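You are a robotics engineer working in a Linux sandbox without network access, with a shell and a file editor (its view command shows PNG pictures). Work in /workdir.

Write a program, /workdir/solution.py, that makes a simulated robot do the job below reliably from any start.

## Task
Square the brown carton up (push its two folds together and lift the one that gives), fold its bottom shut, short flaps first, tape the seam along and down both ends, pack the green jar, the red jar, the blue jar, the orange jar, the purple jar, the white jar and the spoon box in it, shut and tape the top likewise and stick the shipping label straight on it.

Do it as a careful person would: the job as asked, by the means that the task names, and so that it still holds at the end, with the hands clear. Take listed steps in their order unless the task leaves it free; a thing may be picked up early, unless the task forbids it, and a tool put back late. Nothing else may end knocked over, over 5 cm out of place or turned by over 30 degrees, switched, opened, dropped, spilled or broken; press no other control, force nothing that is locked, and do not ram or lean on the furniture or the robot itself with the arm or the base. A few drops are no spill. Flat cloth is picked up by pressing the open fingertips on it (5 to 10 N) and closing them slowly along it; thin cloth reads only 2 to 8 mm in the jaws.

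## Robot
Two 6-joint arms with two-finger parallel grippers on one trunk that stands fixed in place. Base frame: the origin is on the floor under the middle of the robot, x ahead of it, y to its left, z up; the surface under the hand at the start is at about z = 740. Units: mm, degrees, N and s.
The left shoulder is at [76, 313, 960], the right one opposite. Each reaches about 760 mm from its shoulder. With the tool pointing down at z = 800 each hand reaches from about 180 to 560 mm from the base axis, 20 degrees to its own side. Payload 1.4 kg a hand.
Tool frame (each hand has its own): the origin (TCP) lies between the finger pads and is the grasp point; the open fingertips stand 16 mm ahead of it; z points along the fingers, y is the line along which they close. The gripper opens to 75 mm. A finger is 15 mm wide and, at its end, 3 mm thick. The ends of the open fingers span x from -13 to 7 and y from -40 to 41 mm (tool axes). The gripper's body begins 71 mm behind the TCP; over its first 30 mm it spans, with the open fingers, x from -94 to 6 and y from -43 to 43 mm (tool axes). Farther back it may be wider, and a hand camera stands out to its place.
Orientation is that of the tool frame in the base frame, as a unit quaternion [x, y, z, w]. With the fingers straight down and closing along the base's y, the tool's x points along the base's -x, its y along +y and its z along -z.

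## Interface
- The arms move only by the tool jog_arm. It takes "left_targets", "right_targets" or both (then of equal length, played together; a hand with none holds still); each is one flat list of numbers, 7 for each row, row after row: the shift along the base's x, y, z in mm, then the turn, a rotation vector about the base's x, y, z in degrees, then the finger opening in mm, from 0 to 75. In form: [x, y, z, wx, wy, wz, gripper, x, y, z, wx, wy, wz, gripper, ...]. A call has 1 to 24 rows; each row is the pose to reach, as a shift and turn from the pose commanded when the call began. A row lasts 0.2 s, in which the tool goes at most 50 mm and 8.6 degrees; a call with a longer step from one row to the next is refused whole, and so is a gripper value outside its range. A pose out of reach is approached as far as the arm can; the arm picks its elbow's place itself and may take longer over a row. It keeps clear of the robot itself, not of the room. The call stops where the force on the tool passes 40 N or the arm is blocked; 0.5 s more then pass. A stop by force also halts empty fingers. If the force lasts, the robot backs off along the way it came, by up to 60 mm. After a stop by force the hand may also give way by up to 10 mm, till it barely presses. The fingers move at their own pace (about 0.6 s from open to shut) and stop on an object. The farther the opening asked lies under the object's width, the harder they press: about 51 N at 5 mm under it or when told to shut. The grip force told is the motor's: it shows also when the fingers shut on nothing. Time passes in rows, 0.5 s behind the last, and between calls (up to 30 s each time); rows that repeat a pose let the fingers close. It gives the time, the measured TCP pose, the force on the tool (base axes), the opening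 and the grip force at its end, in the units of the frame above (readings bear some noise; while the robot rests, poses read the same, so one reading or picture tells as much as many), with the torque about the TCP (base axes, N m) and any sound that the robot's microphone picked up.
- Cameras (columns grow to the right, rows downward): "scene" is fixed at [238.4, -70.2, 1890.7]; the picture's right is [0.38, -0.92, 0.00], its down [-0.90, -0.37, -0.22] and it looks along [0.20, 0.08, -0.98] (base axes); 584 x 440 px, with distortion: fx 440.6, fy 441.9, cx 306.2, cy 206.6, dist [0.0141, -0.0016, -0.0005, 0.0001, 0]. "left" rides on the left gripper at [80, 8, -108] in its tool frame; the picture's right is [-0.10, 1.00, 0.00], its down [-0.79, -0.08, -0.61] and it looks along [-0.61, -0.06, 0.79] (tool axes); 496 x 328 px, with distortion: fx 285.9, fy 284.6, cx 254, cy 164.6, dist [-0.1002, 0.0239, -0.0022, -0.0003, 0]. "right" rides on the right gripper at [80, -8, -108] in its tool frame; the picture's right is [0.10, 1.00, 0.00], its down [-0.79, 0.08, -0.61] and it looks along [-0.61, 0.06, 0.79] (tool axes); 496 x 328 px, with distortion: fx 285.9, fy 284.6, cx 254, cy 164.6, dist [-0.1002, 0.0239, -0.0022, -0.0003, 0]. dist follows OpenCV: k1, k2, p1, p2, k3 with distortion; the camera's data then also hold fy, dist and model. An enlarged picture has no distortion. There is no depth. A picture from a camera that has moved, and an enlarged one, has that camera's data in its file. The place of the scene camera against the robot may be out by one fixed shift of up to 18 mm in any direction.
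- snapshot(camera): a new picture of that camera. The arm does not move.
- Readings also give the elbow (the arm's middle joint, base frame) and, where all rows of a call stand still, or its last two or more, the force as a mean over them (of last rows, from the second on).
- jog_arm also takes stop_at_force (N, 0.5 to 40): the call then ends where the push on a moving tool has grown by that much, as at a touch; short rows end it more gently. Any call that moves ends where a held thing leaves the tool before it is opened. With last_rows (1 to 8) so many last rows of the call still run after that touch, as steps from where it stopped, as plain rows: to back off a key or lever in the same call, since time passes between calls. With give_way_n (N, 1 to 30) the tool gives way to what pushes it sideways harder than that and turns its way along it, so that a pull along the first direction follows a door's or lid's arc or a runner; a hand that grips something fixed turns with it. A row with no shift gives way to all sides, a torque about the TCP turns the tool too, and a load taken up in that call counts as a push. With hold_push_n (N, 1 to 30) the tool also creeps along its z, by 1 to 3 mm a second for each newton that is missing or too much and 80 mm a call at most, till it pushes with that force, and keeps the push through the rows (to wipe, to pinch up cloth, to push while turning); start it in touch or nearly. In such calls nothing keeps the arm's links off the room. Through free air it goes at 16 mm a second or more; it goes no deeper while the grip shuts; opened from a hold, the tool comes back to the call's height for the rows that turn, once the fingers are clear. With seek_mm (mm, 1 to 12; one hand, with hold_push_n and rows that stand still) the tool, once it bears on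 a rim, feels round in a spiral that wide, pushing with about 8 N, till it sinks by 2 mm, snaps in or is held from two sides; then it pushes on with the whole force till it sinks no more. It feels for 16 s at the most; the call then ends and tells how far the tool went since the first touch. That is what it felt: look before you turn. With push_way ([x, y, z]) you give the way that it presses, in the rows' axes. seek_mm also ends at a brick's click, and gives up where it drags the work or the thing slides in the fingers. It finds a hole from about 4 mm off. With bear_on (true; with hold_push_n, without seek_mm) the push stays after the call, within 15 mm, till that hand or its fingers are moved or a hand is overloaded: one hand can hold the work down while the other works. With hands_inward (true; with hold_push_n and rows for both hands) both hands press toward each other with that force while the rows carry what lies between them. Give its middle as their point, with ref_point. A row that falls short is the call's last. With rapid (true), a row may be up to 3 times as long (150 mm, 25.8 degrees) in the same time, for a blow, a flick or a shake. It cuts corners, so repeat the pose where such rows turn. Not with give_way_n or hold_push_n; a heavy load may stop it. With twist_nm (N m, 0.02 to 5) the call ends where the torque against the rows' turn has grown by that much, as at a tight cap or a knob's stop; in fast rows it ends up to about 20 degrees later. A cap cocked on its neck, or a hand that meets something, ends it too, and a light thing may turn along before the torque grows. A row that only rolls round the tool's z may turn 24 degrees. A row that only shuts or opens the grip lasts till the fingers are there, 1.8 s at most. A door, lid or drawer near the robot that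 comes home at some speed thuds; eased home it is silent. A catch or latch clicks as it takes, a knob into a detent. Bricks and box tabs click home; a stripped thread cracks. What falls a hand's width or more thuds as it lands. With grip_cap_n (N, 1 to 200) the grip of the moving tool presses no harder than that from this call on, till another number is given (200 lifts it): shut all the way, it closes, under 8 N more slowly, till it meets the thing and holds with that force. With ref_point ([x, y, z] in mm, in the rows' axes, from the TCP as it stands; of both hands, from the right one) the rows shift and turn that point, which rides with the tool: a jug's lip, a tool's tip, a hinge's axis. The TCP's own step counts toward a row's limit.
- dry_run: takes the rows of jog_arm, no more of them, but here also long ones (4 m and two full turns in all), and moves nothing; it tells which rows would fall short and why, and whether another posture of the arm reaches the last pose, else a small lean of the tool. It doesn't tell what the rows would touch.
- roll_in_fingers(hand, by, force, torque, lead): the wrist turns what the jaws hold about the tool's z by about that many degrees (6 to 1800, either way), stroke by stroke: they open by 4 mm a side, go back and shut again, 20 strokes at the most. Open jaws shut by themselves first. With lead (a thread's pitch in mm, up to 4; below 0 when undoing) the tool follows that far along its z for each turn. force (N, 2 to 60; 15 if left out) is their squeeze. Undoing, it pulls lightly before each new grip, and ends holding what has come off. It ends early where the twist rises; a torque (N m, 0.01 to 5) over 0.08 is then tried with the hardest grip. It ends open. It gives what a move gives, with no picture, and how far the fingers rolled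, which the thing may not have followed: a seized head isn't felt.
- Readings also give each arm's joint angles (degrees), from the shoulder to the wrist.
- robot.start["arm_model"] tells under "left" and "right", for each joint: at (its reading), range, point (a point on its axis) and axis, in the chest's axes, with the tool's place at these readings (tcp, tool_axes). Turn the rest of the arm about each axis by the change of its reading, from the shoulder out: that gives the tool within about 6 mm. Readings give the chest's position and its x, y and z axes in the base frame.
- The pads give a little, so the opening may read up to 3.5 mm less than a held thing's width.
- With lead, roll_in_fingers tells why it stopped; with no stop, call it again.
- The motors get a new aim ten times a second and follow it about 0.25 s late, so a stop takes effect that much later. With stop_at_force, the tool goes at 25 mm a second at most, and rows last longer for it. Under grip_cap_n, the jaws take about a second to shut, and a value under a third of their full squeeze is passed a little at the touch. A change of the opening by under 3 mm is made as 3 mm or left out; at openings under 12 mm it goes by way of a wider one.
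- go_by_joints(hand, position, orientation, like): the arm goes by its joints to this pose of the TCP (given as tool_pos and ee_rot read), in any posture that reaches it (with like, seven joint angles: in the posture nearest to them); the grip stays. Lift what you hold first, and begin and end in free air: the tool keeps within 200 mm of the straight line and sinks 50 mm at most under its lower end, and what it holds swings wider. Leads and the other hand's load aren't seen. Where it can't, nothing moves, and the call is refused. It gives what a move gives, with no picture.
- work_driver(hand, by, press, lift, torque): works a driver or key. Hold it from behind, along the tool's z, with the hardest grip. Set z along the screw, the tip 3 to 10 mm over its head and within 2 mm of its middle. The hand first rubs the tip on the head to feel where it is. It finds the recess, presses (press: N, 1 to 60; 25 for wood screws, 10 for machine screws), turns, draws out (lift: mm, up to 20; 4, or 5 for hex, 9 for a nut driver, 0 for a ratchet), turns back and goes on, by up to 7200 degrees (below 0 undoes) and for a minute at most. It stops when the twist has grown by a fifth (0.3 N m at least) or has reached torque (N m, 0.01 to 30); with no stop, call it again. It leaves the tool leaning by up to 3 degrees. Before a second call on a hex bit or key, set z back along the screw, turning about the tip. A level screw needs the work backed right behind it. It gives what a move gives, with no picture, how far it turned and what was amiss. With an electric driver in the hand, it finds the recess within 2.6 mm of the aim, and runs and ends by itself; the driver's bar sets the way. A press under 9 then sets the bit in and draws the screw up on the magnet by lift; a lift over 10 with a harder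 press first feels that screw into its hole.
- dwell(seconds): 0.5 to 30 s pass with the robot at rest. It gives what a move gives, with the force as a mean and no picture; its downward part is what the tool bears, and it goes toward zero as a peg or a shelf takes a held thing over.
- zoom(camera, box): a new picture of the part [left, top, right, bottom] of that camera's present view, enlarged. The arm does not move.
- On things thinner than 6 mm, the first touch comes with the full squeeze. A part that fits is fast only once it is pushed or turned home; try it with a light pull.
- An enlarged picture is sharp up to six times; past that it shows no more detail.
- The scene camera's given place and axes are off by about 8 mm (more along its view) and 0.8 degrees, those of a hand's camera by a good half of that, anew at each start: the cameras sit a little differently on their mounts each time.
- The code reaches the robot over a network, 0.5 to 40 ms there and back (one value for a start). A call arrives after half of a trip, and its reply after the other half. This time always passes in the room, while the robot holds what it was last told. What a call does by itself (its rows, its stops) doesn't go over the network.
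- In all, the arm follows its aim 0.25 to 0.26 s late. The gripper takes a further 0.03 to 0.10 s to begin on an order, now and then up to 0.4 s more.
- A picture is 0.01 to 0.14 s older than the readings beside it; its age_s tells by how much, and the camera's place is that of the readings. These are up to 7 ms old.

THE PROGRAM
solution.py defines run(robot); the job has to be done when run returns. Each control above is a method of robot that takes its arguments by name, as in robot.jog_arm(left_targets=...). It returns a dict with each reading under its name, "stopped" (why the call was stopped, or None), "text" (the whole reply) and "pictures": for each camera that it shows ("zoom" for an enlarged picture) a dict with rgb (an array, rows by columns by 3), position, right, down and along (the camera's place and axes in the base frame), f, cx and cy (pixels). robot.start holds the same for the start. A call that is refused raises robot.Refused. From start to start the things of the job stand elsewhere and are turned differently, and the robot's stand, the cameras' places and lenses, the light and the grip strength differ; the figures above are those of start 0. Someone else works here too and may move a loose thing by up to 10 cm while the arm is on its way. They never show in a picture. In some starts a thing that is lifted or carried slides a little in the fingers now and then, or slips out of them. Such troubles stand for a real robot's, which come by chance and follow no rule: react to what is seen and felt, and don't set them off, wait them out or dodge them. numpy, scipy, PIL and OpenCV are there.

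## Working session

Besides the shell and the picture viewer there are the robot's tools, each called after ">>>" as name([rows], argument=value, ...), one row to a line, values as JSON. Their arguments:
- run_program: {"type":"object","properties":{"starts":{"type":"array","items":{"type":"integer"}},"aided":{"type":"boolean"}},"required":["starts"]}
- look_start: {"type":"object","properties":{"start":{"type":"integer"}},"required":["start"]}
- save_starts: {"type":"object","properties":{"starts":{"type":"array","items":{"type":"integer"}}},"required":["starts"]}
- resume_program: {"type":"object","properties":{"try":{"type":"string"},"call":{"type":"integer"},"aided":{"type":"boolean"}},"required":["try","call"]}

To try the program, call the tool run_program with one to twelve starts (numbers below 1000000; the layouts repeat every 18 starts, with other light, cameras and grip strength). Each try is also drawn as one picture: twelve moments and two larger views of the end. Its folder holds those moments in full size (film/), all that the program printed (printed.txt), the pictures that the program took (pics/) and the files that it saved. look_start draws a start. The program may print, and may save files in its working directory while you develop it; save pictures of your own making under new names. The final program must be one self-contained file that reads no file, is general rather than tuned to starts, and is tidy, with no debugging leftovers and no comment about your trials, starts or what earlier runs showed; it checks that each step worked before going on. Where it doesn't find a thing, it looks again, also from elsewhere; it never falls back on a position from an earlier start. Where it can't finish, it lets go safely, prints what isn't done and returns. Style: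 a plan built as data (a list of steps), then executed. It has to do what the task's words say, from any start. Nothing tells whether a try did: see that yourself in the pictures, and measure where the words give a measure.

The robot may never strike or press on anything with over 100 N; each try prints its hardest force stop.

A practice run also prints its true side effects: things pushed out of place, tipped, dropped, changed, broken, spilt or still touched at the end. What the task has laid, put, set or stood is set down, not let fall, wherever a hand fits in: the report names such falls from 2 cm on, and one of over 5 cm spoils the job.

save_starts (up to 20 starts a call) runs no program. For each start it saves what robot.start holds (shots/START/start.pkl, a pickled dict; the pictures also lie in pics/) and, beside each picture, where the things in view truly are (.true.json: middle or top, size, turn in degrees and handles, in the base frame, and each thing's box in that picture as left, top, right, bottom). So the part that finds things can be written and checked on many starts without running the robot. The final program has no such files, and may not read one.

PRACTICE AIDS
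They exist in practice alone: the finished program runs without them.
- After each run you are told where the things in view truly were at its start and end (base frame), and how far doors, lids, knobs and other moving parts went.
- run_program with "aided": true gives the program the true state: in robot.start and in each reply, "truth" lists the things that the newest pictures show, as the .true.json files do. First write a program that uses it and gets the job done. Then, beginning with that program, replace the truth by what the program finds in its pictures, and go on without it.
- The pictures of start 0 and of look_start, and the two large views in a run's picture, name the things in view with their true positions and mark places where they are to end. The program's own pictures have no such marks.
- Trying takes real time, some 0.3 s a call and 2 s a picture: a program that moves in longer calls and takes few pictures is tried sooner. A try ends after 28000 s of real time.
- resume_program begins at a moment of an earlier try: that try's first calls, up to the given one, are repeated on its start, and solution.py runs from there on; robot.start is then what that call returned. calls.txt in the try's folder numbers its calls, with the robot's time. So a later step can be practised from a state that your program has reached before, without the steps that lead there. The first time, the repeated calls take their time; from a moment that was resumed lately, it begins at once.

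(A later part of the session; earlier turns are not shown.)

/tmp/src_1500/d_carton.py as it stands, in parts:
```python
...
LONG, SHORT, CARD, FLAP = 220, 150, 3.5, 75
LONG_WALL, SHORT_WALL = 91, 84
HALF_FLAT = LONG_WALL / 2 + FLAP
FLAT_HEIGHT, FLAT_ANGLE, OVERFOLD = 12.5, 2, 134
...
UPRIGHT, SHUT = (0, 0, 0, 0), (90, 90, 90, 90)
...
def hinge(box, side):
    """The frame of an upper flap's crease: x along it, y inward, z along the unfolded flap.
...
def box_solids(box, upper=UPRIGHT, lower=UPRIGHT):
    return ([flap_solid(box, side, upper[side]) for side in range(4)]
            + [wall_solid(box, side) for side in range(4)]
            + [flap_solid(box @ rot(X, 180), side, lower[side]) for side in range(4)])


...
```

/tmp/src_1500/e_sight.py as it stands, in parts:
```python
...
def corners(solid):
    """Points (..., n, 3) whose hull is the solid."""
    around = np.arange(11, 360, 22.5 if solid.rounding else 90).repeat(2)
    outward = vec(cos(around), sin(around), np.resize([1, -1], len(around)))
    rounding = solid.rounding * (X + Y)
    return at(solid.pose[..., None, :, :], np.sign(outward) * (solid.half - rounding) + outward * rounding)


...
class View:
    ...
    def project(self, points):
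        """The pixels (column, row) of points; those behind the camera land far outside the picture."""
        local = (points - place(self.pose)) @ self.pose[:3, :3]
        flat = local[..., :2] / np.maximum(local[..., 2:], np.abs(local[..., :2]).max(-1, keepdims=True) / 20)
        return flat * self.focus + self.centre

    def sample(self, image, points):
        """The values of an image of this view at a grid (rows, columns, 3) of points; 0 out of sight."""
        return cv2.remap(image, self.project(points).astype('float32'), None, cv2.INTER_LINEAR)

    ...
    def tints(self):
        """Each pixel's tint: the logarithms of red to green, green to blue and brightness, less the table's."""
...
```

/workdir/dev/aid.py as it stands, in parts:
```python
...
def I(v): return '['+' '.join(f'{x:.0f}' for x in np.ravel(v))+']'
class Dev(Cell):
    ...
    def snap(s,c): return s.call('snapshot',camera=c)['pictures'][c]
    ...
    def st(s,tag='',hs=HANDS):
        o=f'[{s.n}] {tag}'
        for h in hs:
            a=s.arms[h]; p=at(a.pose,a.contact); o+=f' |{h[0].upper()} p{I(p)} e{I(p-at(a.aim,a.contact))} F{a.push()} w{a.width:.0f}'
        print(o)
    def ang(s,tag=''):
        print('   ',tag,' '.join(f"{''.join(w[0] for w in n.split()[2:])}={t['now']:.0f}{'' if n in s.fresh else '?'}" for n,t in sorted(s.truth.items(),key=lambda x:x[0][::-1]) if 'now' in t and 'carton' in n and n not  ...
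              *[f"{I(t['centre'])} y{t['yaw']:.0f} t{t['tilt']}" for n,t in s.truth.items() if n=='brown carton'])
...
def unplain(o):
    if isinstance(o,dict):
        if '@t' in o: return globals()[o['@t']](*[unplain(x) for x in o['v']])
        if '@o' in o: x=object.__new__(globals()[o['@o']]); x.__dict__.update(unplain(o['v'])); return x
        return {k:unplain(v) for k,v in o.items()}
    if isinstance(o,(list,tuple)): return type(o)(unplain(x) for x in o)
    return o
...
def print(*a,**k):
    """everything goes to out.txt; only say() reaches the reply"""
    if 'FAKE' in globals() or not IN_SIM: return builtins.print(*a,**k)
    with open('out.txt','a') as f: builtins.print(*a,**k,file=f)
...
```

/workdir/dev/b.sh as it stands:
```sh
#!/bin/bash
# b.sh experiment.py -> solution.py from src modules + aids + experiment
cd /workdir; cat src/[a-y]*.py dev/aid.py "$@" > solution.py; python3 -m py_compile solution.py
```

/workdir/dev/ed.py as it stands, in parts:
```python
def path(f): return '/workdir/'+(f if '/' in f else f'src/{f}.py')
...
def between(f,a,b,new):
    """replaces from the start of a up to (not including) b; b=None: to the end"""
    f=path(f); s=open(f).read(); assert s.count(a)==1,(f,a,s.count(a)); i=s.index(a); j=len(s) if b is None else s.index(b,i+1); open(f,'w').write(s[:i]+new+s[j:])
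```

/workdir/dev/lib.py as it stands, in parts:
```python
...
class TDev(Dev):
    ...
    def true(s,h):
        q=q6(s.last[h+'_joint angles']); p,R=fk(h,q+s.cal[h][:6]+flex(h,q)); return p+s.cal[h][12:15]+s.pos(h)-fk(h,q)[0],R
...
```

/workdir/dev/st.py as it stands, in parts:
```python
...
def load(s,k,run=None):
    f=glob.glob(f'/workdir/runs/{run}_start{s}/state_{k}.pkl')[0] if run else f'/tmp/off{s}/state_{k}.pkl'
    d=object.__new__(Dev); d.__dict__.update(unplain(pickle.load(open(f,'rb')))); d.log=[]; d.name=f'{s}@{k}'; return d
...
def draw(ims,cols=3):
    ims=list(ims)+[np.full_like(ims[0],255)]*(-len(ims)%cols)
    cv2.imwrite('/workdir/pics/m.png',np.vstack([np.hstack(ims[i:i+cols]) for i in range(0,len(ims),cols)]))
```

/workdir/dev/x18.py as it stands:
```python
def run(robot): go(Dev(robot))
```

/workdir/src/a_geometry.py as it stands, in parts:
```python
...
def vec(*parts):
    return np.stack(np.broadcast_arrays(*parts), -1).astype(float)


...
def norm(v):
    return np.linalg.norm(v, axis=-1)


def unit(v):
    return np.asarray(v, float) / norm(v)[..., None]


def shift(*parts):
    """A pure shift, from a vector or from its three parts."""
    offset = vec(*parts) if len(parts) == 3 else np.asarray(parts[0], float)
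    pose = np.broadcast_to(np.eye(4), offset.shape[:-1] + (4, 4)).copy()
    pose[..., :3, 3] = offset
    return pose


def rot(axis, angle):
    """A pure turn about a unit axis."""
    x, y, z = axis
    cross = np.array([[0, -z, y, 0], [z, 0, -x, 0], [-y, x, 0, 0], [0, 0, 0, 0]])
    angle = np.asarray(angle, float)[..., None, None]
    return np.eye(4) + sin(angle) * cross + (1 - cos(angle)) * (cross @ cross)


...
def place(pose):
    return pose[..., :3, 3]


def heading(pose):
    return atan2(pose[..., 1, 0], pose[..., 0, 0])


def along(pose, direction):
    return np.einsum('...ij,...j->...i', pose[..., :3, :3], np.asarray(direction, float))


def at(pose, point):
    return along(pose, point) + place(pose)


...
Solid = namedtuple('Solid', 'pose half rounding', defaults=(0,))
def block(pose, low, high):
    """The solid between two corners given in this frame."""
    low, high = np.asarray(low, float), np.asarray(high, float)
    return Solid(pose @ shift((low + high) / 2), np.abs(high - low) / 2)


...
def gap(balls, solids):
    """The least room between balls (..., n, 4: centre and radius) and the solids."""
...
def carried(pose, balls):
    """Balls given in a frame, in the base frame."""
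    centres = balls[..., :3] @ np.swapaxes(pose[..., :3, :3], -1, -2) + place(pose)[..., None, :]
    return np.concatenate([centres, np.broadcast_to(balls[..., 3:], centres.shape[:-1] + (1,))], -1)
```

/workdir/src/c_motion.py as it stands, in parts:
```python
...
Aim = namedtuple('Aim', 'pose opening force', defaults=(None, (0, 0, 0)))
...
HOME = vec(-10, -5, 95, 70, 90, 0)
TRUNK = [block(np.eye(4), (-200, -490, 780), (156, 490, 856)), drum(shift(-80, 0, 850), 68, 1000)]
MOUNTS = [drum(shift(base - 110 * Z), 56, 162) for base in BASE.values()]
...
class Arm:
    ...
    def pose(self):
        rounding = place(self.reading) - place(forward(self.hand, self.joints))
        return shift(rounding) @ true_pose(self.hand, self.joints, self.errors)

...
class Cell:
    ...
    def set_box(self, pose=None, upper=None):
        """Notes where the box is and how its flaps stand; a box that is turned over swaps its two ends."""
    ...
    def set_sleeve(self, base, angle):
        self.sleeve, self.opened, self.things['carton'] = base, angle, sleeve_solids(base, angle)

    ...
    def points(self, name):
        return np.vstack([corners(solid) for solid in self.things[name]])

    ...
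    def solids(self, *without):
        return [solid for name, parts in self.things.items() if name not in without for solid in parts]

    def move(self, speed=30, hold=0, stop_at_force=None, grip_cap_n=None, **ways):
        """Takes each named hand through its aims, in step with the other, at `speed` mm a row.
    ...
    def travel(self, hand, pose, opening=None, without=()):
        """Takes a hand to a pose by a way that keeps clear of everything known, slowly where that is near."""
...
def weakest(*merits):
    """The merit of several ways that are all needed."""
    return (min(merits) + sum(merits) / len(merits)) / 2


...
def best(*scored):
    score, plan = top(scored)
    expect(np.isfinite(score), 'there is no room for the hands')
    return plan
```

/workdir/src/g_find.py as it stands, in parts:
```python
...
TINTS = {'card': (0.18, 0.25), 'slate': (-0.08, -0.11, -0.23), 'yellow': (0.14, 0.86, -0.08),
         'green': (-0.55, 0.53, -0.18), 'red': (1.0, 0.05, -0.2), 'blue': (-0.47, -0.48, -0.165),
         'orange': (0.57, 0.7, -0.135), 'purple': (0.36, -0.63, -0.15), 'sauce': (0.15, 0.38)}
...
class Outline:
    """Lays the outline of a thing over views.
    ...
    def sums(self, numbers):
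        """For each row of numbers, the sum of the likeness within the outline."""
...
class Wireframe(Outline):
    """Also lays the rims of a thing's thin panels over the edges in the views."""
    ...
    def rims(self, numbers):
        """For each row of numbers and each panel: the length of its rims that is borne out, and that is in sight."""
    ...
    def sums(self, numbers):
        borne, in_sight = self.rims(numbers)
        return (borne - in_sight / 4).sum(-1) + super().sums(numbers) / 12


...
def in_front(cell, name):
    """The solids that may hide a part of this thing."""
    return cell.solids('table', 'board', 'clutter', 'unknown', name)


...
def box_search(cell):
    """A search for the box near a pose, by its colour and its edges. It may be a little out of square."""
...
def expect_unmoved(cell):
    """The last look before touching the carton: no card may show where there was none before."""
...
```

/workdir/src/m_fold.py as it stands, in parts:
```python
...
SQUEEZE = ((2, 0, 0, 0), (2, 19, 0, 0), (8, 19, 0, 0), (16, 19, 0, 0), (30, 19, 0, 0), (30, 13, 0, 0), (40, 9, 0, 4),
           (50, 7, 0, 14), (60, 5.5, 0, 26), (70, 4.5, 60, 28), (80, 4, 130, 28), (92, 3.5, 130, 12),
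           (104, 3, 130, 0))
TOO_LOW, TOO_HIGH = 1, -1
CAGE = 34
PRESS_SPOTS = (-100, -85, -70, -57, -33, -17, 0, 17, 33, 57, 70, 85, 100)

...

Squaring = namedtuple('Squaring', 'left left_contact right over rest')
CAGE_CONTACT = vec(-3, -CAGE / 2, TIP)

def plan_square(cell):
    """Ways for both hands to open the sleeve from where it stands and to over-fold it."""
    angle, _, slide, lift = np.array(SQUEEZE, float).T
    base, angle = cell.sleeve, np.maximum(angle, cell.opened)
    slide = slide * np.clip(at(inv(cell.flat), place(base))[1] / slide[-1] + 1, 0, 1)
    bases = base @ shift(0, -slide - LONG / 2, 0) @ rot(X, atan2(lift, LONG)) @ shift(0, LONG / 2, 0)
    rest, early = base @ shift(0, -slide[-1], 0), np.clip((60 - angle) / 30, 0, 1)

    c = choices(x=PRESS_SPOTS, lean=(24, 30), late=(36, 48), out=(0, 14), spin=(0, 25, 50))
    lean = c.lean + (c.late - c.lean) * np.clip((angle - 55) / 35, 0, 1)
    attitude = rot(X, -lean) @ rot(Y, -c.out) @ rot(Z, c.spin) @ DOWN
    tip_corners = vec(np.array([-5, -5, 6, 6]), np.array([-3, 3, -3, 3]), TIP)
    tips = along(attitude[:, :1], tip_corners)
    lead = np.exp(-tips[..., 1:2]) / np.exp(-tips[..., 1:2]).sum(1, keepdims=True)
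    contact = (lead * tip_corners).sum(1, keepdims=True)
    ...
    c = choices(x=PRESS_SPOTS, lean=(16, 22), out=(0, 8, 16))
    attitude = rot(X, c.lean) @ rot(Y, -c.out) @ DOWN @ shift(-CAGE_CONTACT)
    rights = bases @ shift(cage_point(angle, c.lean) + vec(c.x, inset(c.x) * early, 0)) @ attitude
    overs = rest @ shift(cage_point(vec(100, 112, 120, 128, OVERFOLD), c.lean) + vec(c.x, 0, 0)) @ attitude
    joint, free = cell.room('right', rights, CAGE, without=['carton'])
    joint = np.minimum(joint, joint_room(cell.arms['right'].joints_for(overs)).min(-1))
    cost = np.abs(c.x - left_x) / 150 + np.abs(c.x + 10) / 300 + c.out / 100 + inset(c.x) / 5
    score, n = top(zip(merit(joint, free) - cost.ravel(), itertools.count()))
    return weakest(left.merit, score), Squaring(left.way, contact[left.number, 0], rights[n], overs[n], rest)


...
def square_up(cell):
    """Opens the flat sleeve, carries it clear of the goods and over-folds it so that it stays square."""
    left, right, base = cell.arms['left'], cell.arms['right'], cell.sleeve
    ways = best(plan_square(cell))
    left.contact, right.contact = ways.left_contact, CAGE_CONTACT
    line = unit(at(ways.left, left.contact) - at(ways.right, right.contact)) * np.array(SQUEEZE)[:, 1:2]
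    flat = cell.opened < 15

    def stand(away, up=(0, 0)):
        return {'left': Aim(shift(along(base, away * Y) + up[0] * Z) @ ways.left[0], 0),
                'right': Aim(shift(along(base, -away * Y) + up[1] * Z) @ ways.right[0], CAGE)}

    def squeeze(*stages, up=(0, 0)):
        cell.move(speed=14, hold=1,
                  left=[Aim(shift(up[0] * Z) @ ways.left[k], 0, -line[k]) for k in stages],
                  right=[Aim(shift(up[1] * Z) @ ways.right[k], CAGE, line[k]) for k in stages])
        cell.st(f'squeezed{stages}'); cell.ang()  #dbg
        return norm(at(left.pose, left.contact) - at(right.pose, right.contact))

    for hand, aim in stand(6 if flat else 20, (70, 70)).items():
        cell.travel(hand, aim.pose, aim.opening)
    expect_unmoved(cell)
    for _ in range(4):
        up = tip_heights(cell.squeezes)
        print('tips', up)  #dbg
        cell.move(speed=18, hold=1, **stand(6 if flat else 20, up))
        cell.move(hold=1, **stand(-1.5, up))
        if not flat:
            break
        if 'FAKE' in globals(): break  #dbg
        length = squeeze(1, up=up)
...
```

```bash
cd /workdir; cat src/h_survey.py; ls runs | tail -50 | tr '\n' ' '; df -h /workdir | tail -1
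```

```text
# ---------------------------------------------------------------------------------------------
# Getting to know the table
# ---------------------------------------------------------------------------------------------

BOARD_LEAN, BOARD_SIZE, HIGHEST_THING = 57, vec(300, 420), 80
# Where to look first, from the middle of the flat carton.
BOARD_GUESS, GUN_GUESS, LABEL_GUESS = vec(265, 0, 0), vec(-50, -275, 0), vec(80, -430, 0)
Survey = namedtuple('Survey', 'views scene sightings on_carton')


def board_solid(foot, spare=0):
    """The leaning instruction board and the room behind it, from the middle of its foot."""
    half = BOARD_SIZE[1] / 2 + 5 + 10 * spare
    return block(foot @ rot(Y, -BOARD_LEAN), (0, -half, -250), (BOARD_SIZE[0] + spare, half, spare))


def flat_middle(cell):
    return at(cell.sleeve, -SHORT / 2 * Y)


def fit_flat(cell, views, reach):
    found = sleeve_search(cell, FLAT_ANGLE)(views, cell.sleeve, reach)
    cell.set_sleeve(found.pose, FLAT_ANGLE)
    return found.sure


def correct(cell, views, errors):
    for hand, arm in cell.arms.items():
        arm.errors = errors[hand]
        arm.aim = true_pose(hand, inverse(hand, arm.command), arm.errors)
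    for view in views:
        view.pose = view.corrected(errors[view.hand])


def fit_board(foot, points):
    """The middle of the board's foot, from points of its print."""
    def local(numbers):
        return at(inv(moved(foot, numbers[0], 0, numbers[1]) @ rot(Y, -BOARD_LEAN)), points)

    numbers = vec(0, 0)
    for scale in (30, 8, 2):
        numbers = least_squares(lambda numbers: local(numbers)[:, 2], numbers, loss='cauchy', f_scale=scale).x
    up, across, off = local(numbers).T
    across = np.sort(across[(np.abs(off) < 3) & (up > 25)])
    expect(len(across) > 30, 'the board is not to be seen')
    return moved(foot, numbers[0], 0, numbers[1]) @ shift(0, across[[1, -2]].mean(), 0)


def calibrate(cell):
    """Finds the flat carton and the board, and with their help the errors of the arms' readings."""
    cell.things['unknown'] = [block(np.eye(4), (150, -1500, 700), (1500, 1500, TABLE + HIGHEST_THING + 10))]
    cell.things['board'] = [board_solid(on_table(520, 0), 50)]
    cell.go_home('right', 'left')
    views = []
    for hand in HANDS:
        views += [look(cell, hand, vec(x, -SIDE[hand] * y, TABLE)[None], 450, 'unknown') for x, y in ((450, 150), (350, 0))]
        cell.go_home(hand)
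    cell.sleeve = on_table(390, 85)
    fit_flat(cell, views, 200)
    foot = shift(flat_middle(cell) + BOARD_GUESS)
    cell.things['board'] = [board_solid(foot, 55)]
    board = foot @ rot(Y, -BOARD_LEAN) @ shift(BOARD_SIZE[0] / 2, 0, 0)
    for hand in HANDS:
        views += varied_views(cell, hand, [at(cell.sleeve, (10, -135, FLAT_HEIGHT))], 7)
        views += varied_views(cell, hand, at(board, vec(-30, vec(-90, 90), 0)), 6)
        cell.go_home(hand)
    scene = overview(cell)
    grids = plane_grid(shift(flat_middle(cell) + FLAT_HEIGHT * Z), 180, 240, 0.8), plane_grid(board, 200, 300, 0.8)
    sightings = match_up([*views, scene], grids)
    errors, points, misses = adjust(views, sightings)
    expect(len(points) > 100 and np.median(misses) < 0.5, 'the pictures do not agree with each other')
    correct(cell, views, errors)
    fit_flat(cell, views[:11], 66)
    cell.things['board'] = [board_solid(fit_board(foot, points[sightings.plane == 1]))]
    x, y, _ = at(inv(cell.sleeve), points).T
    on_carton = (sightings.plane == 0) & (np.abs(x) < LONG_WALL / 2) & (np.abs(y + SHORT) < LONG / 2)
    cell.survey = Survey(views, scene, sightings, on_carton)
    settle(cell)


def settle(cell, touches=()):
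    """Works out the errors of the arms and the fixed camera, and with them the carton's and the board's places."""
    views, scene, sightings, on_carton = cell.survey
    errors, points, _ = adjust(views, sightings, on_carton, touches)
    correct(cell, views, errors)
    own = sightings.view == len(views)
    cell.scene_error = scene_error(scene, sightings.ray[own], points[sightings.point[own]])
    expect(fit_flat(cell, views[:11], 22), 'the flat carton is not to be seen')
    cell.flat = cell.sleeve
    cell.board = fit_board(shift(flat_middle(cell) + BOARD_GUESS), points[sightings.plane == 1])
    cell.things['board'] = [board_solid(cell.board)]


def map_clutter(cell, views):
    """Blocks round whatever else stands on the goods' side of the table."""
    grid = plane_grid(shift(flat_middle(cell) + vec(120, 440, 55)), 260, 300, 5)
    odd = seen = 0
    for view in views:
        free = view.clear * (1 - grown(view.covered(map(corners, cell.solids('table', 'unknown'))), 4))
        weight = view.sample(free, grid) * unit(place(view.pose) - grid)[..., 2] ** 4
        odd, seen = odd + weight * (norm(view.sample(view.tints(), grid)[..., :2]) > 0.15), seen + weight
    patches, count = ndimage.label(ndimage.binary_opening(odd > 0.6 * seen + 0.05, iterations=2))
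    spans = [(points.min(0), points.max(0)) for number in range(count) if len(points := grid[patches == number + 1]) > 120]
    return [block(np.eye(4), (*low[:2] - 5, TABLE), (*high[:2] + 5, TABLE + HIGHEST_THING - 8)) for low, high in spans]


def near_edge(cell, views):
    """How far ahead the table begins: the line across it along which most views show an edge."""
    ahead = np.arange(140, flat_middle(cell)[0] - 70, 2)
    lines = vec(ahead[:, None], np.arange(-400, 501, 30), TABLE)
    borne, in_sight = 0, 300
    for view in views:
        bare = 1 - grown(view.covered(map(corners, cell.solids('table', 'unknown', 'board'))), 3)
        support, lengths = view.trace(view.edges() * bare[..., None], lines)
        borne, in_sight = borne + (support * lengths).sum(-1), in_sight + lengths.sum(-1)
    return ahead[(borne / in_sight).argmax()]


def survey(cell):
    """Finds the tape gun, the label, the goods and what else stands near them."""
    middle = flat_middle(cell)
    cell.set_thing(GUN, shift(middle + GUN_GUESS + GUN_LEVEL * Z))
    find_gun(cell)
    cell.set_thing(FEEDER, shift(middle + LABEL_GUESS + LABEL_LEVEL * Z))
    find_label(cell)
    cell.table = np.array([(near_edge(cell, cell.survey.views), middle[1] - 200),
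                           (place(cell.board)[0] + 120, middle[1] + 540)])
    region = on_table(*cell.table.mean(0))
    points = plane_grid(region, *np.diff(cell.table, axis=0)[0] / 2, 30).reshape(-1, 3)
    bare = gap(np.c_[points, 0 * points[:, 0]][:, None], cell.solids('table', 'unknown')) > 15
    views = scan(cell, 'left', points[bare] + JAR_HEIGHT * Z, 8)
    cell.go_home('left')
    grid = plane_grid(region @ shift(0, 0, JAR_HEIGHT), 320, 400, 2)
    rounds, tints = lid_maps(cell.survey.views + views, grid, 2)
    for name in ITEMS[:-1]:
        scores = lid_scores(cell, name, rounds, tints, grid)
        print(name, round(scores.max(), 2), end=' ')  #dbg
        cell.set_thing(name, shift(grid.reshape(-1, 3)[scores.argmax()] - JAR_HEIGHT * Z))
        if scores.max() < 0.5:
            find_item(cell, name)
    found = item_search(cell, SPOON_BOX)(views, region, 330)
    cell.set_thing(SPOON_BOX, found.pose)
    if not found.sure:
        find_item(cell, SPOON_BOX)
    cell.things['clutter'] = map_clutter(cell, views)
    points = np.vstack([cell.points(name) for name in (FEEDER, *ITEMS)])[:, :2]
    cell.table = np.array([(near_edge(cell, cell.survey.views + views), points[:, 1].min()), points.max(0) + 25])
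    del cell.things['unknown']


def touch_table(cell, hand, wish):
    """Presses the fingertips lightly on a bare spot near the wished one, and tells the joints' readings there."""
    c = choices(x=range(200, 620, 20), y=range(-500, 501, 20))
    spots = on_table(c.x, c.y, atan2(c.y - BASE[hand][1], c.x - BASE[hand][0]))
    costs = np.where(cell.inside_table(place(spots)) > 25, norm(place(spots) - wish) / 150, np.inf)
    above, near = cell.choose(hand, spots @ shift(0, 0, vec(70, 5)) @ DOWN @ shift(-TOUCH_POINT), 0, costs).way
    cell.travel(hand, above, 0)
    expect(not cell.move(speed=5, hold=1, stop_at_force=22, **{hand: Aim(near)}), 'something is in the way')
    friction = max(0, -cell.felt(hand)[2])
    print('friction', round(friction, 1), end=' ')  #dbg
    expect(cell.press(hand, -Z, friction + 5, most=20) < 20, 'the fingertips did not meet the table')
    joints = cell.arms[hand].joints
    print('touch', hand, at(cell.arms[hand].pose, TOUCH_POINT))  #dbg
    cell.move(speed=20, **{hand: Aim(above)})
    return hand, joints


def feel_table(cell):
    """Touches the table near and far with each hand, which settles the heights of the fingertips."""
    touches = []
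    for hand in HANDS:
        touches += [touch_table(cell, hand, flat_middle(cell) + vec(x, -SIDE[hand] * y, 0))
                    for x, y in ((-110, 220), (150, 130))]
        cell.go_home(hand)
    settle(cell, touches)
    cell.survey = None
    print('after', [at(true_pose(h, j, cell.arms[h].errors), TOUCH_POINT)[2].round(1) for h, j in touches])  #dbg
060_start1 060_start12 060_start13 060_start14 060_start16 060_start17 060_start4 060_start6 061_start6 062_start1 062_start12 062_start14 062_start15 062_start16 062_start17 062_start4 062_start6 063_start19 063_start21 063_start22 063_start27 063_start28 063_start29 063_start30 063_start31 063_start32 063_start33 064_start20 064_start23 064_start24 064_start25 064_start26 064_start34 064_start35 064_start36 064_start39 064_start51 065_start20 066_start20 067_start34 068_start54 068_start56 068_start57 068_start59 068_start61 068_start62 068_start66 068_start69 068_start70 068_start71 /dev/vda        252G  9.9G   72G  13% /
```

```bash
cd /workdir; cat > /tmp/a.py <<'E'
import sys; sys.path.insert(0,'/workdir/dev')
from st import *
seen={}
for f in sorted(glob.glob('/workdir/runs/06[3-8]_start*/state_3.pkl')):
    s=int(f.split('start')[1].split('/')[0]); seen[s%18]=f
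for k,f in sorted(seen.items()):
    d=object.__new__(Dev); d.__dict__.update(unplain(pickle.load(open(f,'rb'))))
    p=d.points('carton'); g=at(d.sleeve,vec(np.linspace(-HALF_FLAT,HALF_FLAT,13)[:,None],np.linspace(-260,110,20),6).reshape(-1,3)); g=np.c_[g,0*g[:,0]]
    print(k,f.split('/')[3],'minx',round(p[:,0].min()),I(place(d.sleeve)),I(heading(d.sleeve)),'edge',d.table[0,0],{n[:4]:round(float(gap(g,d.things[n]))) for n in d.things if n not in('table','carton') and d.things[n] and gap(g,d.things[n])<60})
E
python3 /tmp/a.py; sed -n 130,192p src/a_geometry.py
```

```text
0 068_start54 minx 351 [472 -48 740] [-0] edge 296.0 {'tape': 8, 'oran': 38, 'purp': 7}
1 063_start19 minx 313 [448 65 740] [8] edge 256.0 {'boar': 44, 'tape': 21, 'gree': 10, 'purp': 6, 'spoo': 18}
2 068_start56 minx 277 [402 134 740] [2] edge 202.0 {'tape': 29, 'gree': 32, 'spoo': 18}
3 068_start57 minx 130 [276 222 740] [-6] edge 160.0 {'robo': 34, 'tape': 59, 'gree': 46, 'red ': 59, 'blue': -4}
4 063_start22 minx 269 [411 56 740] [13] edge 292.0 {'tape': 28, 'gree': 24, 'purp': 54}
5 068_start59 minx 357 [479 -40 740] [0] edge 304.0 {'tape': 11, 'oran': 18, 'purp': 59}
6 064_start24 minx 245 [368 3 740] [-0] edge 190.0 {'tape': 7, 'gree': 26, 'blue': 45, 'purp': 52}
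7 068_start61 minx 186 [306 8 740] [0] edge 140.0 {'robo': 45, 'tape': -6, 'gree': 24, 'red ': 53, 'blue': 39, 'whit': 55}
8 068_start62 minx 231 [360 61 740] [-2] edge 202.0 {'tape': 7, 'gree': 17, 'whit': 26, 'spoo': 60}
9 063_start27 minx 282 [426 157 740] [14] edge 244.0 {'tape': 2, 'gree': 52, 'blue': 28, 'purp': 47, 'spoo': 43}
10 063_start28 minx 166 [307 127 740] [-4] edge 188.0 {'robo': 35, 'tape': -5}
11 063_start29 minx 293 [446 143 740] [23] edge 240.0 {'boar': 43, 'tape': 10, 'blue': 13, 'purp': 7, 'spoo': 16}
12 068_start66 minx 260 [388 54 740] [-2] edge 194.0 {'tape': 4, 'blue': 15, 'whit': 35, 'spoo': 34}
13 063_start31 minx 220 [344 174 740] [2] edge 186.0 {'tape': 20, 'gree': 10, 'blue': 17, 'purp': 16}
14 063_start32 minx 399 [519 53 740] [-0] edge 346.0 {'tape': -5, 'gree': 44, 'red ': 41, 'blue': 35, 'whit': 41}
15 068_start69 minx 281 [431 -53 740] [19] edge 304.0 {'tape': 16, 'blue': 48, 'whit': 30}
16 068_start70 minx 368 [502 14 740] [-3] edge 346.0 {'tape': 14, 'gree': 54, 'red ': 31, 'oran': 36}
17 068_start71 minx 182 [315 79 740] [-3] edge 204.0 {'robo': 43, 'tape': 32, 'whit': 26}
def on_table(x, y, yaw=0):
    return shift(x, y, TABLE) @ rot(Z, yaw)


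def choices(**ranges):
    """All combinations of the named values, as one column of shape (n, 1) for each name."""
    columns = np.array(list(itertools.product(*ranges.values())), float).T[..., None]
    return namedtuple('Choices', ranges)(*columns)


Solid = namedtuple('Solid', 'pose half rounding', defaults=(0,))


def block(pose, low, high):
    """The solid between two corners given in this frame."""
    low, high = np.asarray(low, float), np.asarray(high, float)
    return Solid(pose @ shift((low + high) / 2), np.abs(high - low) / 2)


def drum(pose, radius, height):
    """An upright cylinder standing on the origin of this frame."""
    return Solid(pose @ shift(0, 0, height / 2), vec(radius, radius, height / 2), radius)


def gap(balls, solids):
    """The least room between balls (..., n, 4: centre and radius) and the solids."""
    columns = np.swapaxes(balls, -1, -2).astype('float32', order='C')
    radii = columns[..., 3, :].copy()
    columns[..., 3, :] = 1
    least = np.full(radii.shape, 999, 'float32')
    for pose, half, rounding in solids:
        local = np.abs(np.float32(inv(pose)[..., :3, :]) @ columns) - np.float32(half - rounding * (X + Y))[:, None]
        x, y, z = np.moveaxis(local, -2, 0)
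        least = np.minimum(least, corner_distance(corner_distance(x, y) - rounding, z))
    return np.float64((least - radii).min(-1))


def corner_distance(x, y):
    """The signed distance from the quadrant where x and y are both negative."""
    return np.sqrt(np.maximum(x, 0) ** 2 + np.maximum(y, 0) ** 2) + np.minimum(np.maximum(x, y), 0)


def gap_between(a, b):
    """The least room between two sets of balls."""
    if a.size > 50000 and b.ndim == 2:
        return np.concatenate([gap_between(half, b) for half in np.array_split(a, 2)])
    squares = a[..., :3] @ np.swapaxes(-2 * b[..., :3], -1, -2)
    squares += (a[..., :3] ** 2).sum(-1)[..., None] + 0.01
    squares += (b[..., :3] ** 2).sum(-1)[..., None, :]
    return ((np.sqrt(squares) - b[..., None, :, 3]).min(-1) - a[..., 3]).min(-1)


def portions(numbers, size):
    """Splits a long job into parts, to spare memory."""
    return np.array_split(numbers, 1 + len(numbers) // size)


def carried(pose, balls):
    """Balls given in a frame, in the base frame."""
    centres = balls[..., :3] @ np.swapaxes(pose[..., :3, :3], -1, -2) + place(pose)[..., None, :]
    return np.concatenate([centres, np.broadcast_to(balls[..., 3:], centres.shape[:-1] + (1,))], -1)
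```

```bash
cd /workdir; cat > /tmp/e.py <<'E'
import sys; sys.path.insert(0,'/workdir/dev'); from ed import *
sub('c_motion',"TRUNK = [block(np.eye(4), (-200, -490, 780), (156, 490, 856))","TRUNK_FRONT = 156\nTRUNK = [block(np.eye(4), (-200, -490, 780), (TRUNK_FRONT, 490, 856))")
sub('m_fold','''def plan_square(cell):
    """Ways for both hands to open the sleeve from where it stands and to over-fold it."""
    angle, _, slide, lift = np.array(SQUEEZE, float).T
    base, angle = cell.sleeve, np.maximum(angle, cell.opened)
''','''def way_out(cell):
    """The shift that a flat sleeve needs so as not to open under the robot's trunk, and the cost of what is in its way."""
    under = TRUNK_FRONT - cell.points('carton')[:, 0].min()
    if under < 0 or cell.opened > NEARLY_FLAT:
        return 0 * X, 0
    pull = (under + 14) * X
    rim = vec(HALF_FLAT, np.linspace(-LONG / 2 - SHORT, LONG / 2, 25), FLAT_HEIGHT, 0)
    room = gap(carried(shift(np.linspace(0 * X, pull, 4)) @ cell.sleeve, rim), cell.solids('table', 'carton')).min()
    return pull, max(0, 12 - room) / 5


def plan_square(cell):
    """Ways for both hands to open the sleeve from where it stands and to over-fold it."""
    (angle, _, slide, lift), (pull, crowding) = np.array([SQUEEZE[0], *SQUEEZE], float).T, way_out(cell)
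    base, angle = shift(pull) @ cell.sleeve, np.maximum(angle, cell.opened)
''')
sub('m_fold','''    rest, early = base @''','''    bases[0], rest, early = cell.sleeve, base @''')
sub('m_fold','''    return weakest(left.merit, score), Squaring(left.way, contact[left.number, 0], rights[n], overs[n], rest)''',
'''    return (weakest(left.merit, score) - crowding,
            Squaring(pull, left.way[1:], contact[left.number, 0], rights[n, 1:], overs[n], rest))''')
sub('m_fold',"'left left_contact right over rest'","'pull left left_contact right over rest'")
sub('m_fold',"CAGE = 34\n","CAGE, NEARLY_FLAT = 34, 15\n")
between('m_fold',"    left, right, base = cell.arms['left'], cell.arms['right'], cell.sleeve","    def squeeze(",'''    left, right, ways = cell.arms['left'], cell.arms['right'], best(plan_square(cell))
    left.contact, right.contact = ways.left_contact, CAGE_CONTACT
    across = unit(at(ways.left, left.contact) - at(ways.right, right.contact))
    base, line, flat = shift(ways.pull) @ cell.sleeve, across * np.array(SQUEEZE)[:, 1:2], cell.opened < NEARLY_FLAT

    def stand(away, up=(0, 0), drawn=1, force=0):
        back, out = (drawn - 1) * ways.pull, along(base, away * Y)
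        return {'left': Aim(shift(back + out + up[0] * Z) @ ways.left[0], 0, -force * across[0]),
                'right': Aim(shift(back - out + up[1] * Z) @ ways.right[0], CAGE, force * across[0])}

''')
sub('m_fold','''    for hand, aim in stand(6 if flat else 20, (70, 70)).items():
        cell.travel(hand, aim.pose, aim.opening)
    expect_unmoved(cell)
''','''    for hand, aim in stand(6 if flat else 20, (70, 70), drawn=0).items():
        cell.travel(hand, aim.pose, aim.opening)
    expect_unmoved(cell)
    if ways.pull.any():
        for away, up, drawn, force in DRAWING:
            cell.move(speed=14, hold=1, **stand(away, (up, up), drawn, force))
            cell.st('drawn'); cell.snap('scene'); cell.ang()  #dbg
        cell.set_sleeve(base, cell.opened)
''')
sub('m_fold',"TOO_LOW, TOO_HIGH = 1, -1\n","""# Stages of drawing the flat sleeve forward: room from the folds, height, share of the way, squeezing force.
DRAWING = ((6, 0, 0, 0), (-1.5, 0, 0, 0), (0, 0, 0, 11), (0, 6, 0, 11), (0, 6, 1, 11), (0, 0, 1, 11), (0, 0, 1, 0))
TOO_LOW, TOO_HIGH = 1, -1
""")
E
python3 /tmp/e.py; dev/b.sh dev/x18.py; time python3 dev/off.py 57 3 5 068 2>&1 | tail -20
```

```text
== 3 square the carton up [call 233 t=343 real 0 cpu 1 mem 94]
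move blue jar left Hold(lean=0, offset=0, depth=18.0) 2.18 2.13 [530 325 786]
item check True [0. 0. 0.]
tips (0, np.float64(0.0))
== 4 stand it bottom up [call 272 t=408 real 6 cpu 7 mem 115]
stand 1.0 1.0
move purple jar left Hold(lean=-15, offset=0, depth=20.5) 2.11 1.94 [406 324 783]
item check True [0. 0. 0.]
stand -inf -inf
carry [440 60 818] [82] {'left': 0, 'right': 2} [np.float64(2.23), np.float64(2.23)]
stand 1.0 1.7
carry [400 60 860] [98] {'left': 0, 'right': 2} [np.float64(2.15), np.float64(1.85)]
done []
memory 139 cpu 52
real	0m51.831s
user	0m51.079s
sys	0m0.896s
```

```bash
cd /workdir; cat > dev/bench.py <<'E'
"""collects (scene,left,right) view triples of find_box with the true flap angles -> /tmp/bench.pkl"""
import sys; sys.path.insert(0,'/workdir/dev')
from st import *
out=[]
for f in sorted(glob.glob('/workdir/runs/06[3-9]_start*/views.pkl')+glob.glob('/workdir/runs/0[7-9]*_start*/views.pkl')):
    O=[]; g=open(f,'rb')
    while g.peek(1): O+=pickle.load(g)
    for a,b,c in zip(O,O[1:],O[2:]):
        if 'hand' not in a and b.get('hand')=='left' and c.get('hand')=='right' and b['cell']['box'] is not None and not b['tag'] and not c['tag']:
            if b['arms']['left']['load']['v'][0] or b['arms']['left']['width']<70: continue
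            cell=unplain(b['cell']); T={**a['truth'],**b['truth'],**c['truth']}; true=[np.nan]*4
            B=(cell['gauge'] if cell['gauge'] is not None else np.eye(4))@cell['box']
            if abs(B[2,2])<0.5: continue
            for s in range(4):
                cand=[(norm(at(hinge(B,s)@rot(X,-t['now']),(0,0,37))-t['centre']),t['now']) for n,t in T.items() if 'flap' in n and 'now' in t and 'centre' in t]
                if cand and min(cand)[0]<35: true[s]=min(cand)[1]
            out.append(dict(run=f.split('/')[3],n=b['n'],views=pickle.dumps([a,b,c]),true=np.array(true),upper=cell['upper']))
pickle.dump(out,open('/tmp/bench.pkl','wb')); print(len(out))
for o in out:
    if o['run'] in('068_start54','068_start70'): print(o['run'],o['n'],I(o['upper']),I(o['true']))
E
python3 dev/bench.py; ls -la /tmp/bench.pkl
```

```text
487
068_start54 286 [0 0 0 0] [1 0 1 1]
068_start54 304 [88 0 88 0] [92 0 90 1]
068_start54 321 [88 49 88 49] [92 49 90 48]
068_start54 341 [88 49 88 49] [92 48 90 48]
068_start54 436 [90 90 90 90] [92 90 92 90]
068_start54 457 [90 90 90 90] [92 90 91 90]
068_start54 498 [0 0 0 0] [-0 1 0 2]
068_start54 515 [-50 0 -50 0] [-50 1 -50 1]
068_start54 529 [6 0 -50 0] [-50 1 -50 1]
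068_start54 546 [-50 0 -50 0] [-53 1 -53 1]
068_start54 560 [6 0 -50 0] [-53 1 -53 1]
068_start54 577 [-50 0 -50 0] [-55 1 -55 1]
068_start54 591 [6 0 -50 0] [-55 1 -55 1]
068_start54 608 [-50 0 -50 0] [-55 1 -56 1]
068_start54 622 [6 0 -50 0] [-55 1 -56 1]
068_start54 639 [-50 0 -50 0] [-56 1 -56 1]
068_start54 653 [6 0 -50 0] [-56 1 -56 1]
068_start54 670 [-50 0 -50 0] [-56 1 -56 1]
068_start70 277 [0 0 0 0] [-0 0 -0 0]
068_start70 295 [88 0 88 0] [89 -2 90 -2]
068_start70 313 [88 49 88 49] [90 48 90 48]
068_start70 333 [88 49 88 49] [89 48 90 48]
068_start70 433 [90 90 90 90] [90 90 90 90]
068_start70 473 [0 0 0 0] [1 1 -0 1]
068_start70 490 [-50 0 -50 0] [-50 1 -51 1]
068_start70 520 [-50 0 -50 0] [-50 -1 -51 1]
068_start70 550 [-50 0 -50 0] [-50 -1 -50 -2]
068_start70 599 [-50 0 -50 0] [-50 -1 -50 -2]
068_start70 619 [10 0 -50 0] [-50 -1 -50 -2]
068_start70 643 [20 0 -50 0] [-50 -1 -50 -2]
068_start70 667 [20 0 -50 0] [-50 -1 -50 -2]
068_start70 691 [20 0 -50 0] [-50 -1 -50 -2]
068_start70 715 [20 0 -50 0] [-50 -1 -50 -2]
-rw-r--r-- 1 agent agent 410574028 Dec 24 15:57 /tmp/bench.pkl
```

```bash
cd /workdir; cat > dev/bl.py <<'E'
import sys; sys.path.insert(0,'/workdir/dev')
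from st import *
def views_of(o):
    V=[]
    for x in pickle.loads(o['views']):
        v=object.__new__(HandView if 'hand' in x else View); v.__dict__.update(unplain(x)); v.clear=np.float32(cv2.imdecode(v.clear,-1)/255); v.rgb=cv2.imdecode(v.rgb,-1); V.append(v)
    c=object.__new__(Dev); c.__dict__.update(V[1].cell); c.or_else=[]; c.bottom_up=False; c.upper=tuple(c.upper); c.lower=tuple(c.lower); c.scene=V[0]; c.views=V[1:]; c.lost=set()
    return c,V
def bench(): return pickle.load(open('/tmp/bench.pkl','rb'))
def overlay(v,solids,col=(0,255,0)):
    im=np.uint8(np.clip(v.rgb*min(2,235/np.percentile(v.rgb,99)),0,255)).copy()
    for s in solids: cv2.polylines(im,[cv2.convexHull(np.int32(v.project(corners(s))))],True,col,1)
    return cv2.resize(im,(496,328))[...,::-1]
E
cat > /tmp/a.py <<'E'
import sys; sys.path.insert(0,'/workdir/dev')
from bl import *
B=[o for o in bench() if (o['run'],o['n']) in (('068_start54',515),('068_start70',599),('068_start70',619))]
ims=[]
for o in B:
    c,V=views_of(o); c.set_box(upper=(-50,0,-50,0)); f=box_search(c)(V[1:],c.box); print(o['run'],f.more,f.agreement)
    ang=np.arange(-80,41,10.)
    def shape(a):
        inside=Solid(f.pose@rot(X,90),vec(LONG,SHORT_WALL,SHORT)/2)
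        return [*box_solids(f.pose,[a,*f.more[2:]],c.lower),inside],[]
    plain=[(1,1,1,.5)]*4+[(0,.5,.5,0)]*4+[(0,.5,.5,.5)]*4+[(0,0,0,0)]
    print(' '*12,I(ang))
    for v in V:
        w=Wireframe(plain,[v],'card',shape,in_front(c,'carton')); b,s=w.rims(ang[:,None]); e=(b-s/4).sum(-1); k=Outline.sums(w,ang[:,None])/12
        print(getattr(v,'hand','scene'),'edge',I(e-e[3]),'colour',I(k-k[3]))
        ims.append(overlay(v,box_solids(f.pose,[-50,*f.more[2:]],c.lower)[:1]))
draw(ims)
E
python3 /tmp/a.py
```

```text
<box 0.60 skew -0>068_start54 [ -0.5   5.5   1.  -50.    2. ] 3784.149114600318
             [-80 -70 -60 -50 -40 -30 -20 -10 0 10 20 30 40]
scene edge [0 0 0 0 0 0 0 0 0 0 0 0 0] colour [0 0 0 0 0 0 0 0 -0 -0 -0 -0 -0]
left edge [56 57 73 0 -31 -37 -45 -59 -56 -58 -96 -101 -99] colour [-33 -38 -28 0 28 59 103 170 263 322 323 324 324]
right edge [-51 -47 -21 0 -41 -58 -60 -58 -36 -31 -39 -55 -42] colour [-8 -7 -4 0 -2 -4 -6 -8 -6 6 19 23 23]
<box 0.61 skew -1>068_start70 [ -1.2   9.5  -1.5 -50.5   0. ] 2531.124373336523
             [-80 -70 -60 -50 -40 -30 -20 -10 0 10 20 30 40]
scene edge [-8 -7 -6 0 2 -4 -9 -11 -11 -9 -11 -14 -15] colour [2 1 1 0 -1 -0 1 1 0 -1 -1 1 2]
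left edge [23 19 35 0 -43 -47 -52 -63 -69 44 -104 -114 -72] colour [-18 -25 -21 0 19 42 69 106 159 213 214 214 214]
right edge [-14 -15 -6 0 -6 -19 -21 -21 -22 -16 -35 -27 -13] colour [14 10 5 0 -5 -9 -10 -11 -5 6 27 57 72]
<box 0.57 skew -0>068_start70 [ -0.5 -50.   -0.5 -52.    0. ] 2747.392569771677
             [-80 -70 -60 -50 -40 -30 -20 -10 0 10 20 30 40]
scene edge [-4 -2 -0 0 -0 -1 -3 -5 -7 -4 -6 -7 -7] colour [0 0 0 0 0 -0 -0 -1 -1 -1 -2 -1 0]
left edge [-59 -51 -35 0 -40 -59 -69 -45 -73 -74 -56 -93 -112] colour [-57 -40 -18 0 -12 -20 -14 -2 4 13 13 13 13]
right edge [-32 -31 -22 0 1 -5 -10 -33 -32 -33 -37 -36 -34] colour [15 9 4 0 -4 -4 0 7 12 19 26 36 56]
```

View /workdir/pics/m.png

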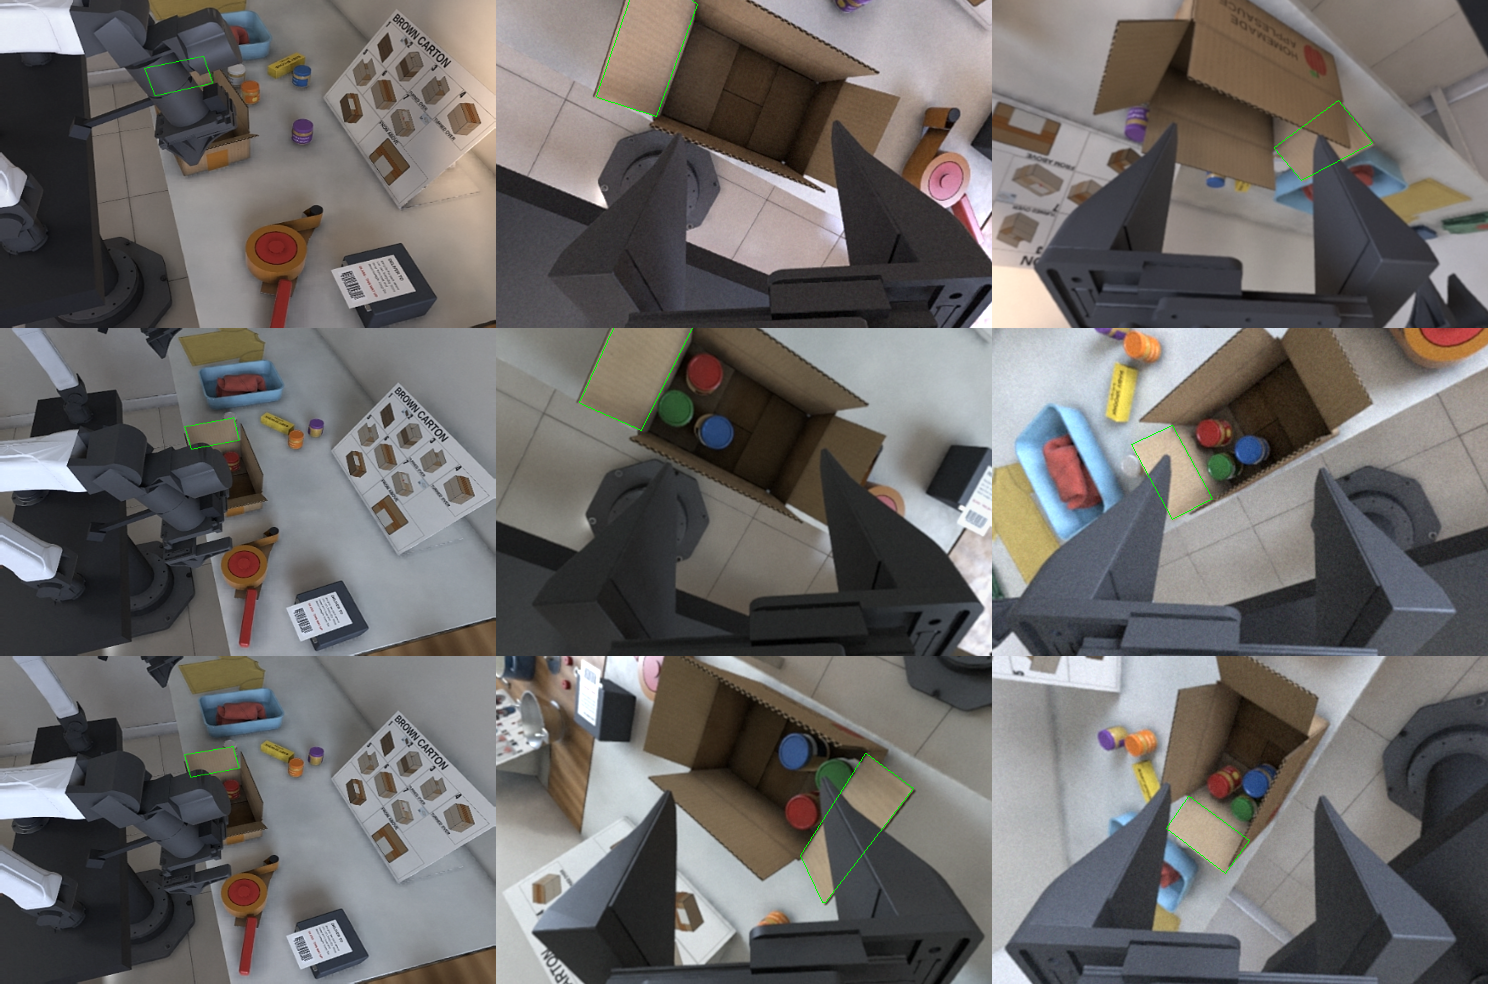

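```bash
cd /workdir; cat > /tmp/a.py <<'E'
import sys,os; sys.path.insert(0,'/workdir/dev')
from bl import *
os.makedirs('/tmp/bench',exist_ok=True); last=None; k=0
for o in bench():
    key=(o['run'],tuple(np.round(np.array(o['upper'])/10)),tuple(np.nan_to_num(np.round(o['true']/15))))
    if tuple(o['upper'])!=SHUT and not (key==last and o['n']%2):
        pickle.dump(o,open(f'/tmp/bench/{k:03d}.pkl','wb')); k+=1
    last=key
print(k)
for o in bench():
  if (o['run'],o['n']) in (('068_start54',515),('068_start70',599),('068_start70',619)):
    c,V=views_of(o)
    for v in V[1:]:
        g=at(hinge(c.box,0)@rot(X,50),vec(np.linspace(-55,55,12)[:,None],0,np.linspace(15,60,6))); t=v.sample(v.tints(),g); ok=v.sample(v.clear,g)>0.9
        w=np.array(TINTS['card']); m=np.median(t[ok],0); print(o['run'],v.hand,m*100,round(m[:2]@w/(w@w),2),ok.sum())
E
python3 /tmp/a.py; rm /tmp/bench.pkl
```

```text
316
068_start54 left [ 9.4 13.1 -2.5] 0.52 67
068_start54 right [10.6 13.2 -1.8] 0.55 25
068_start70 left [10.2 14.8 -1.7] 0.58 62
068_start70 right [ 9.1 12.6  1.1] 0.5 17
068_start70 left [11.6 16.7 -5.7] 0.66 12
068_start70 right [ 9.9 14.3  1.4] 0.56 68
```

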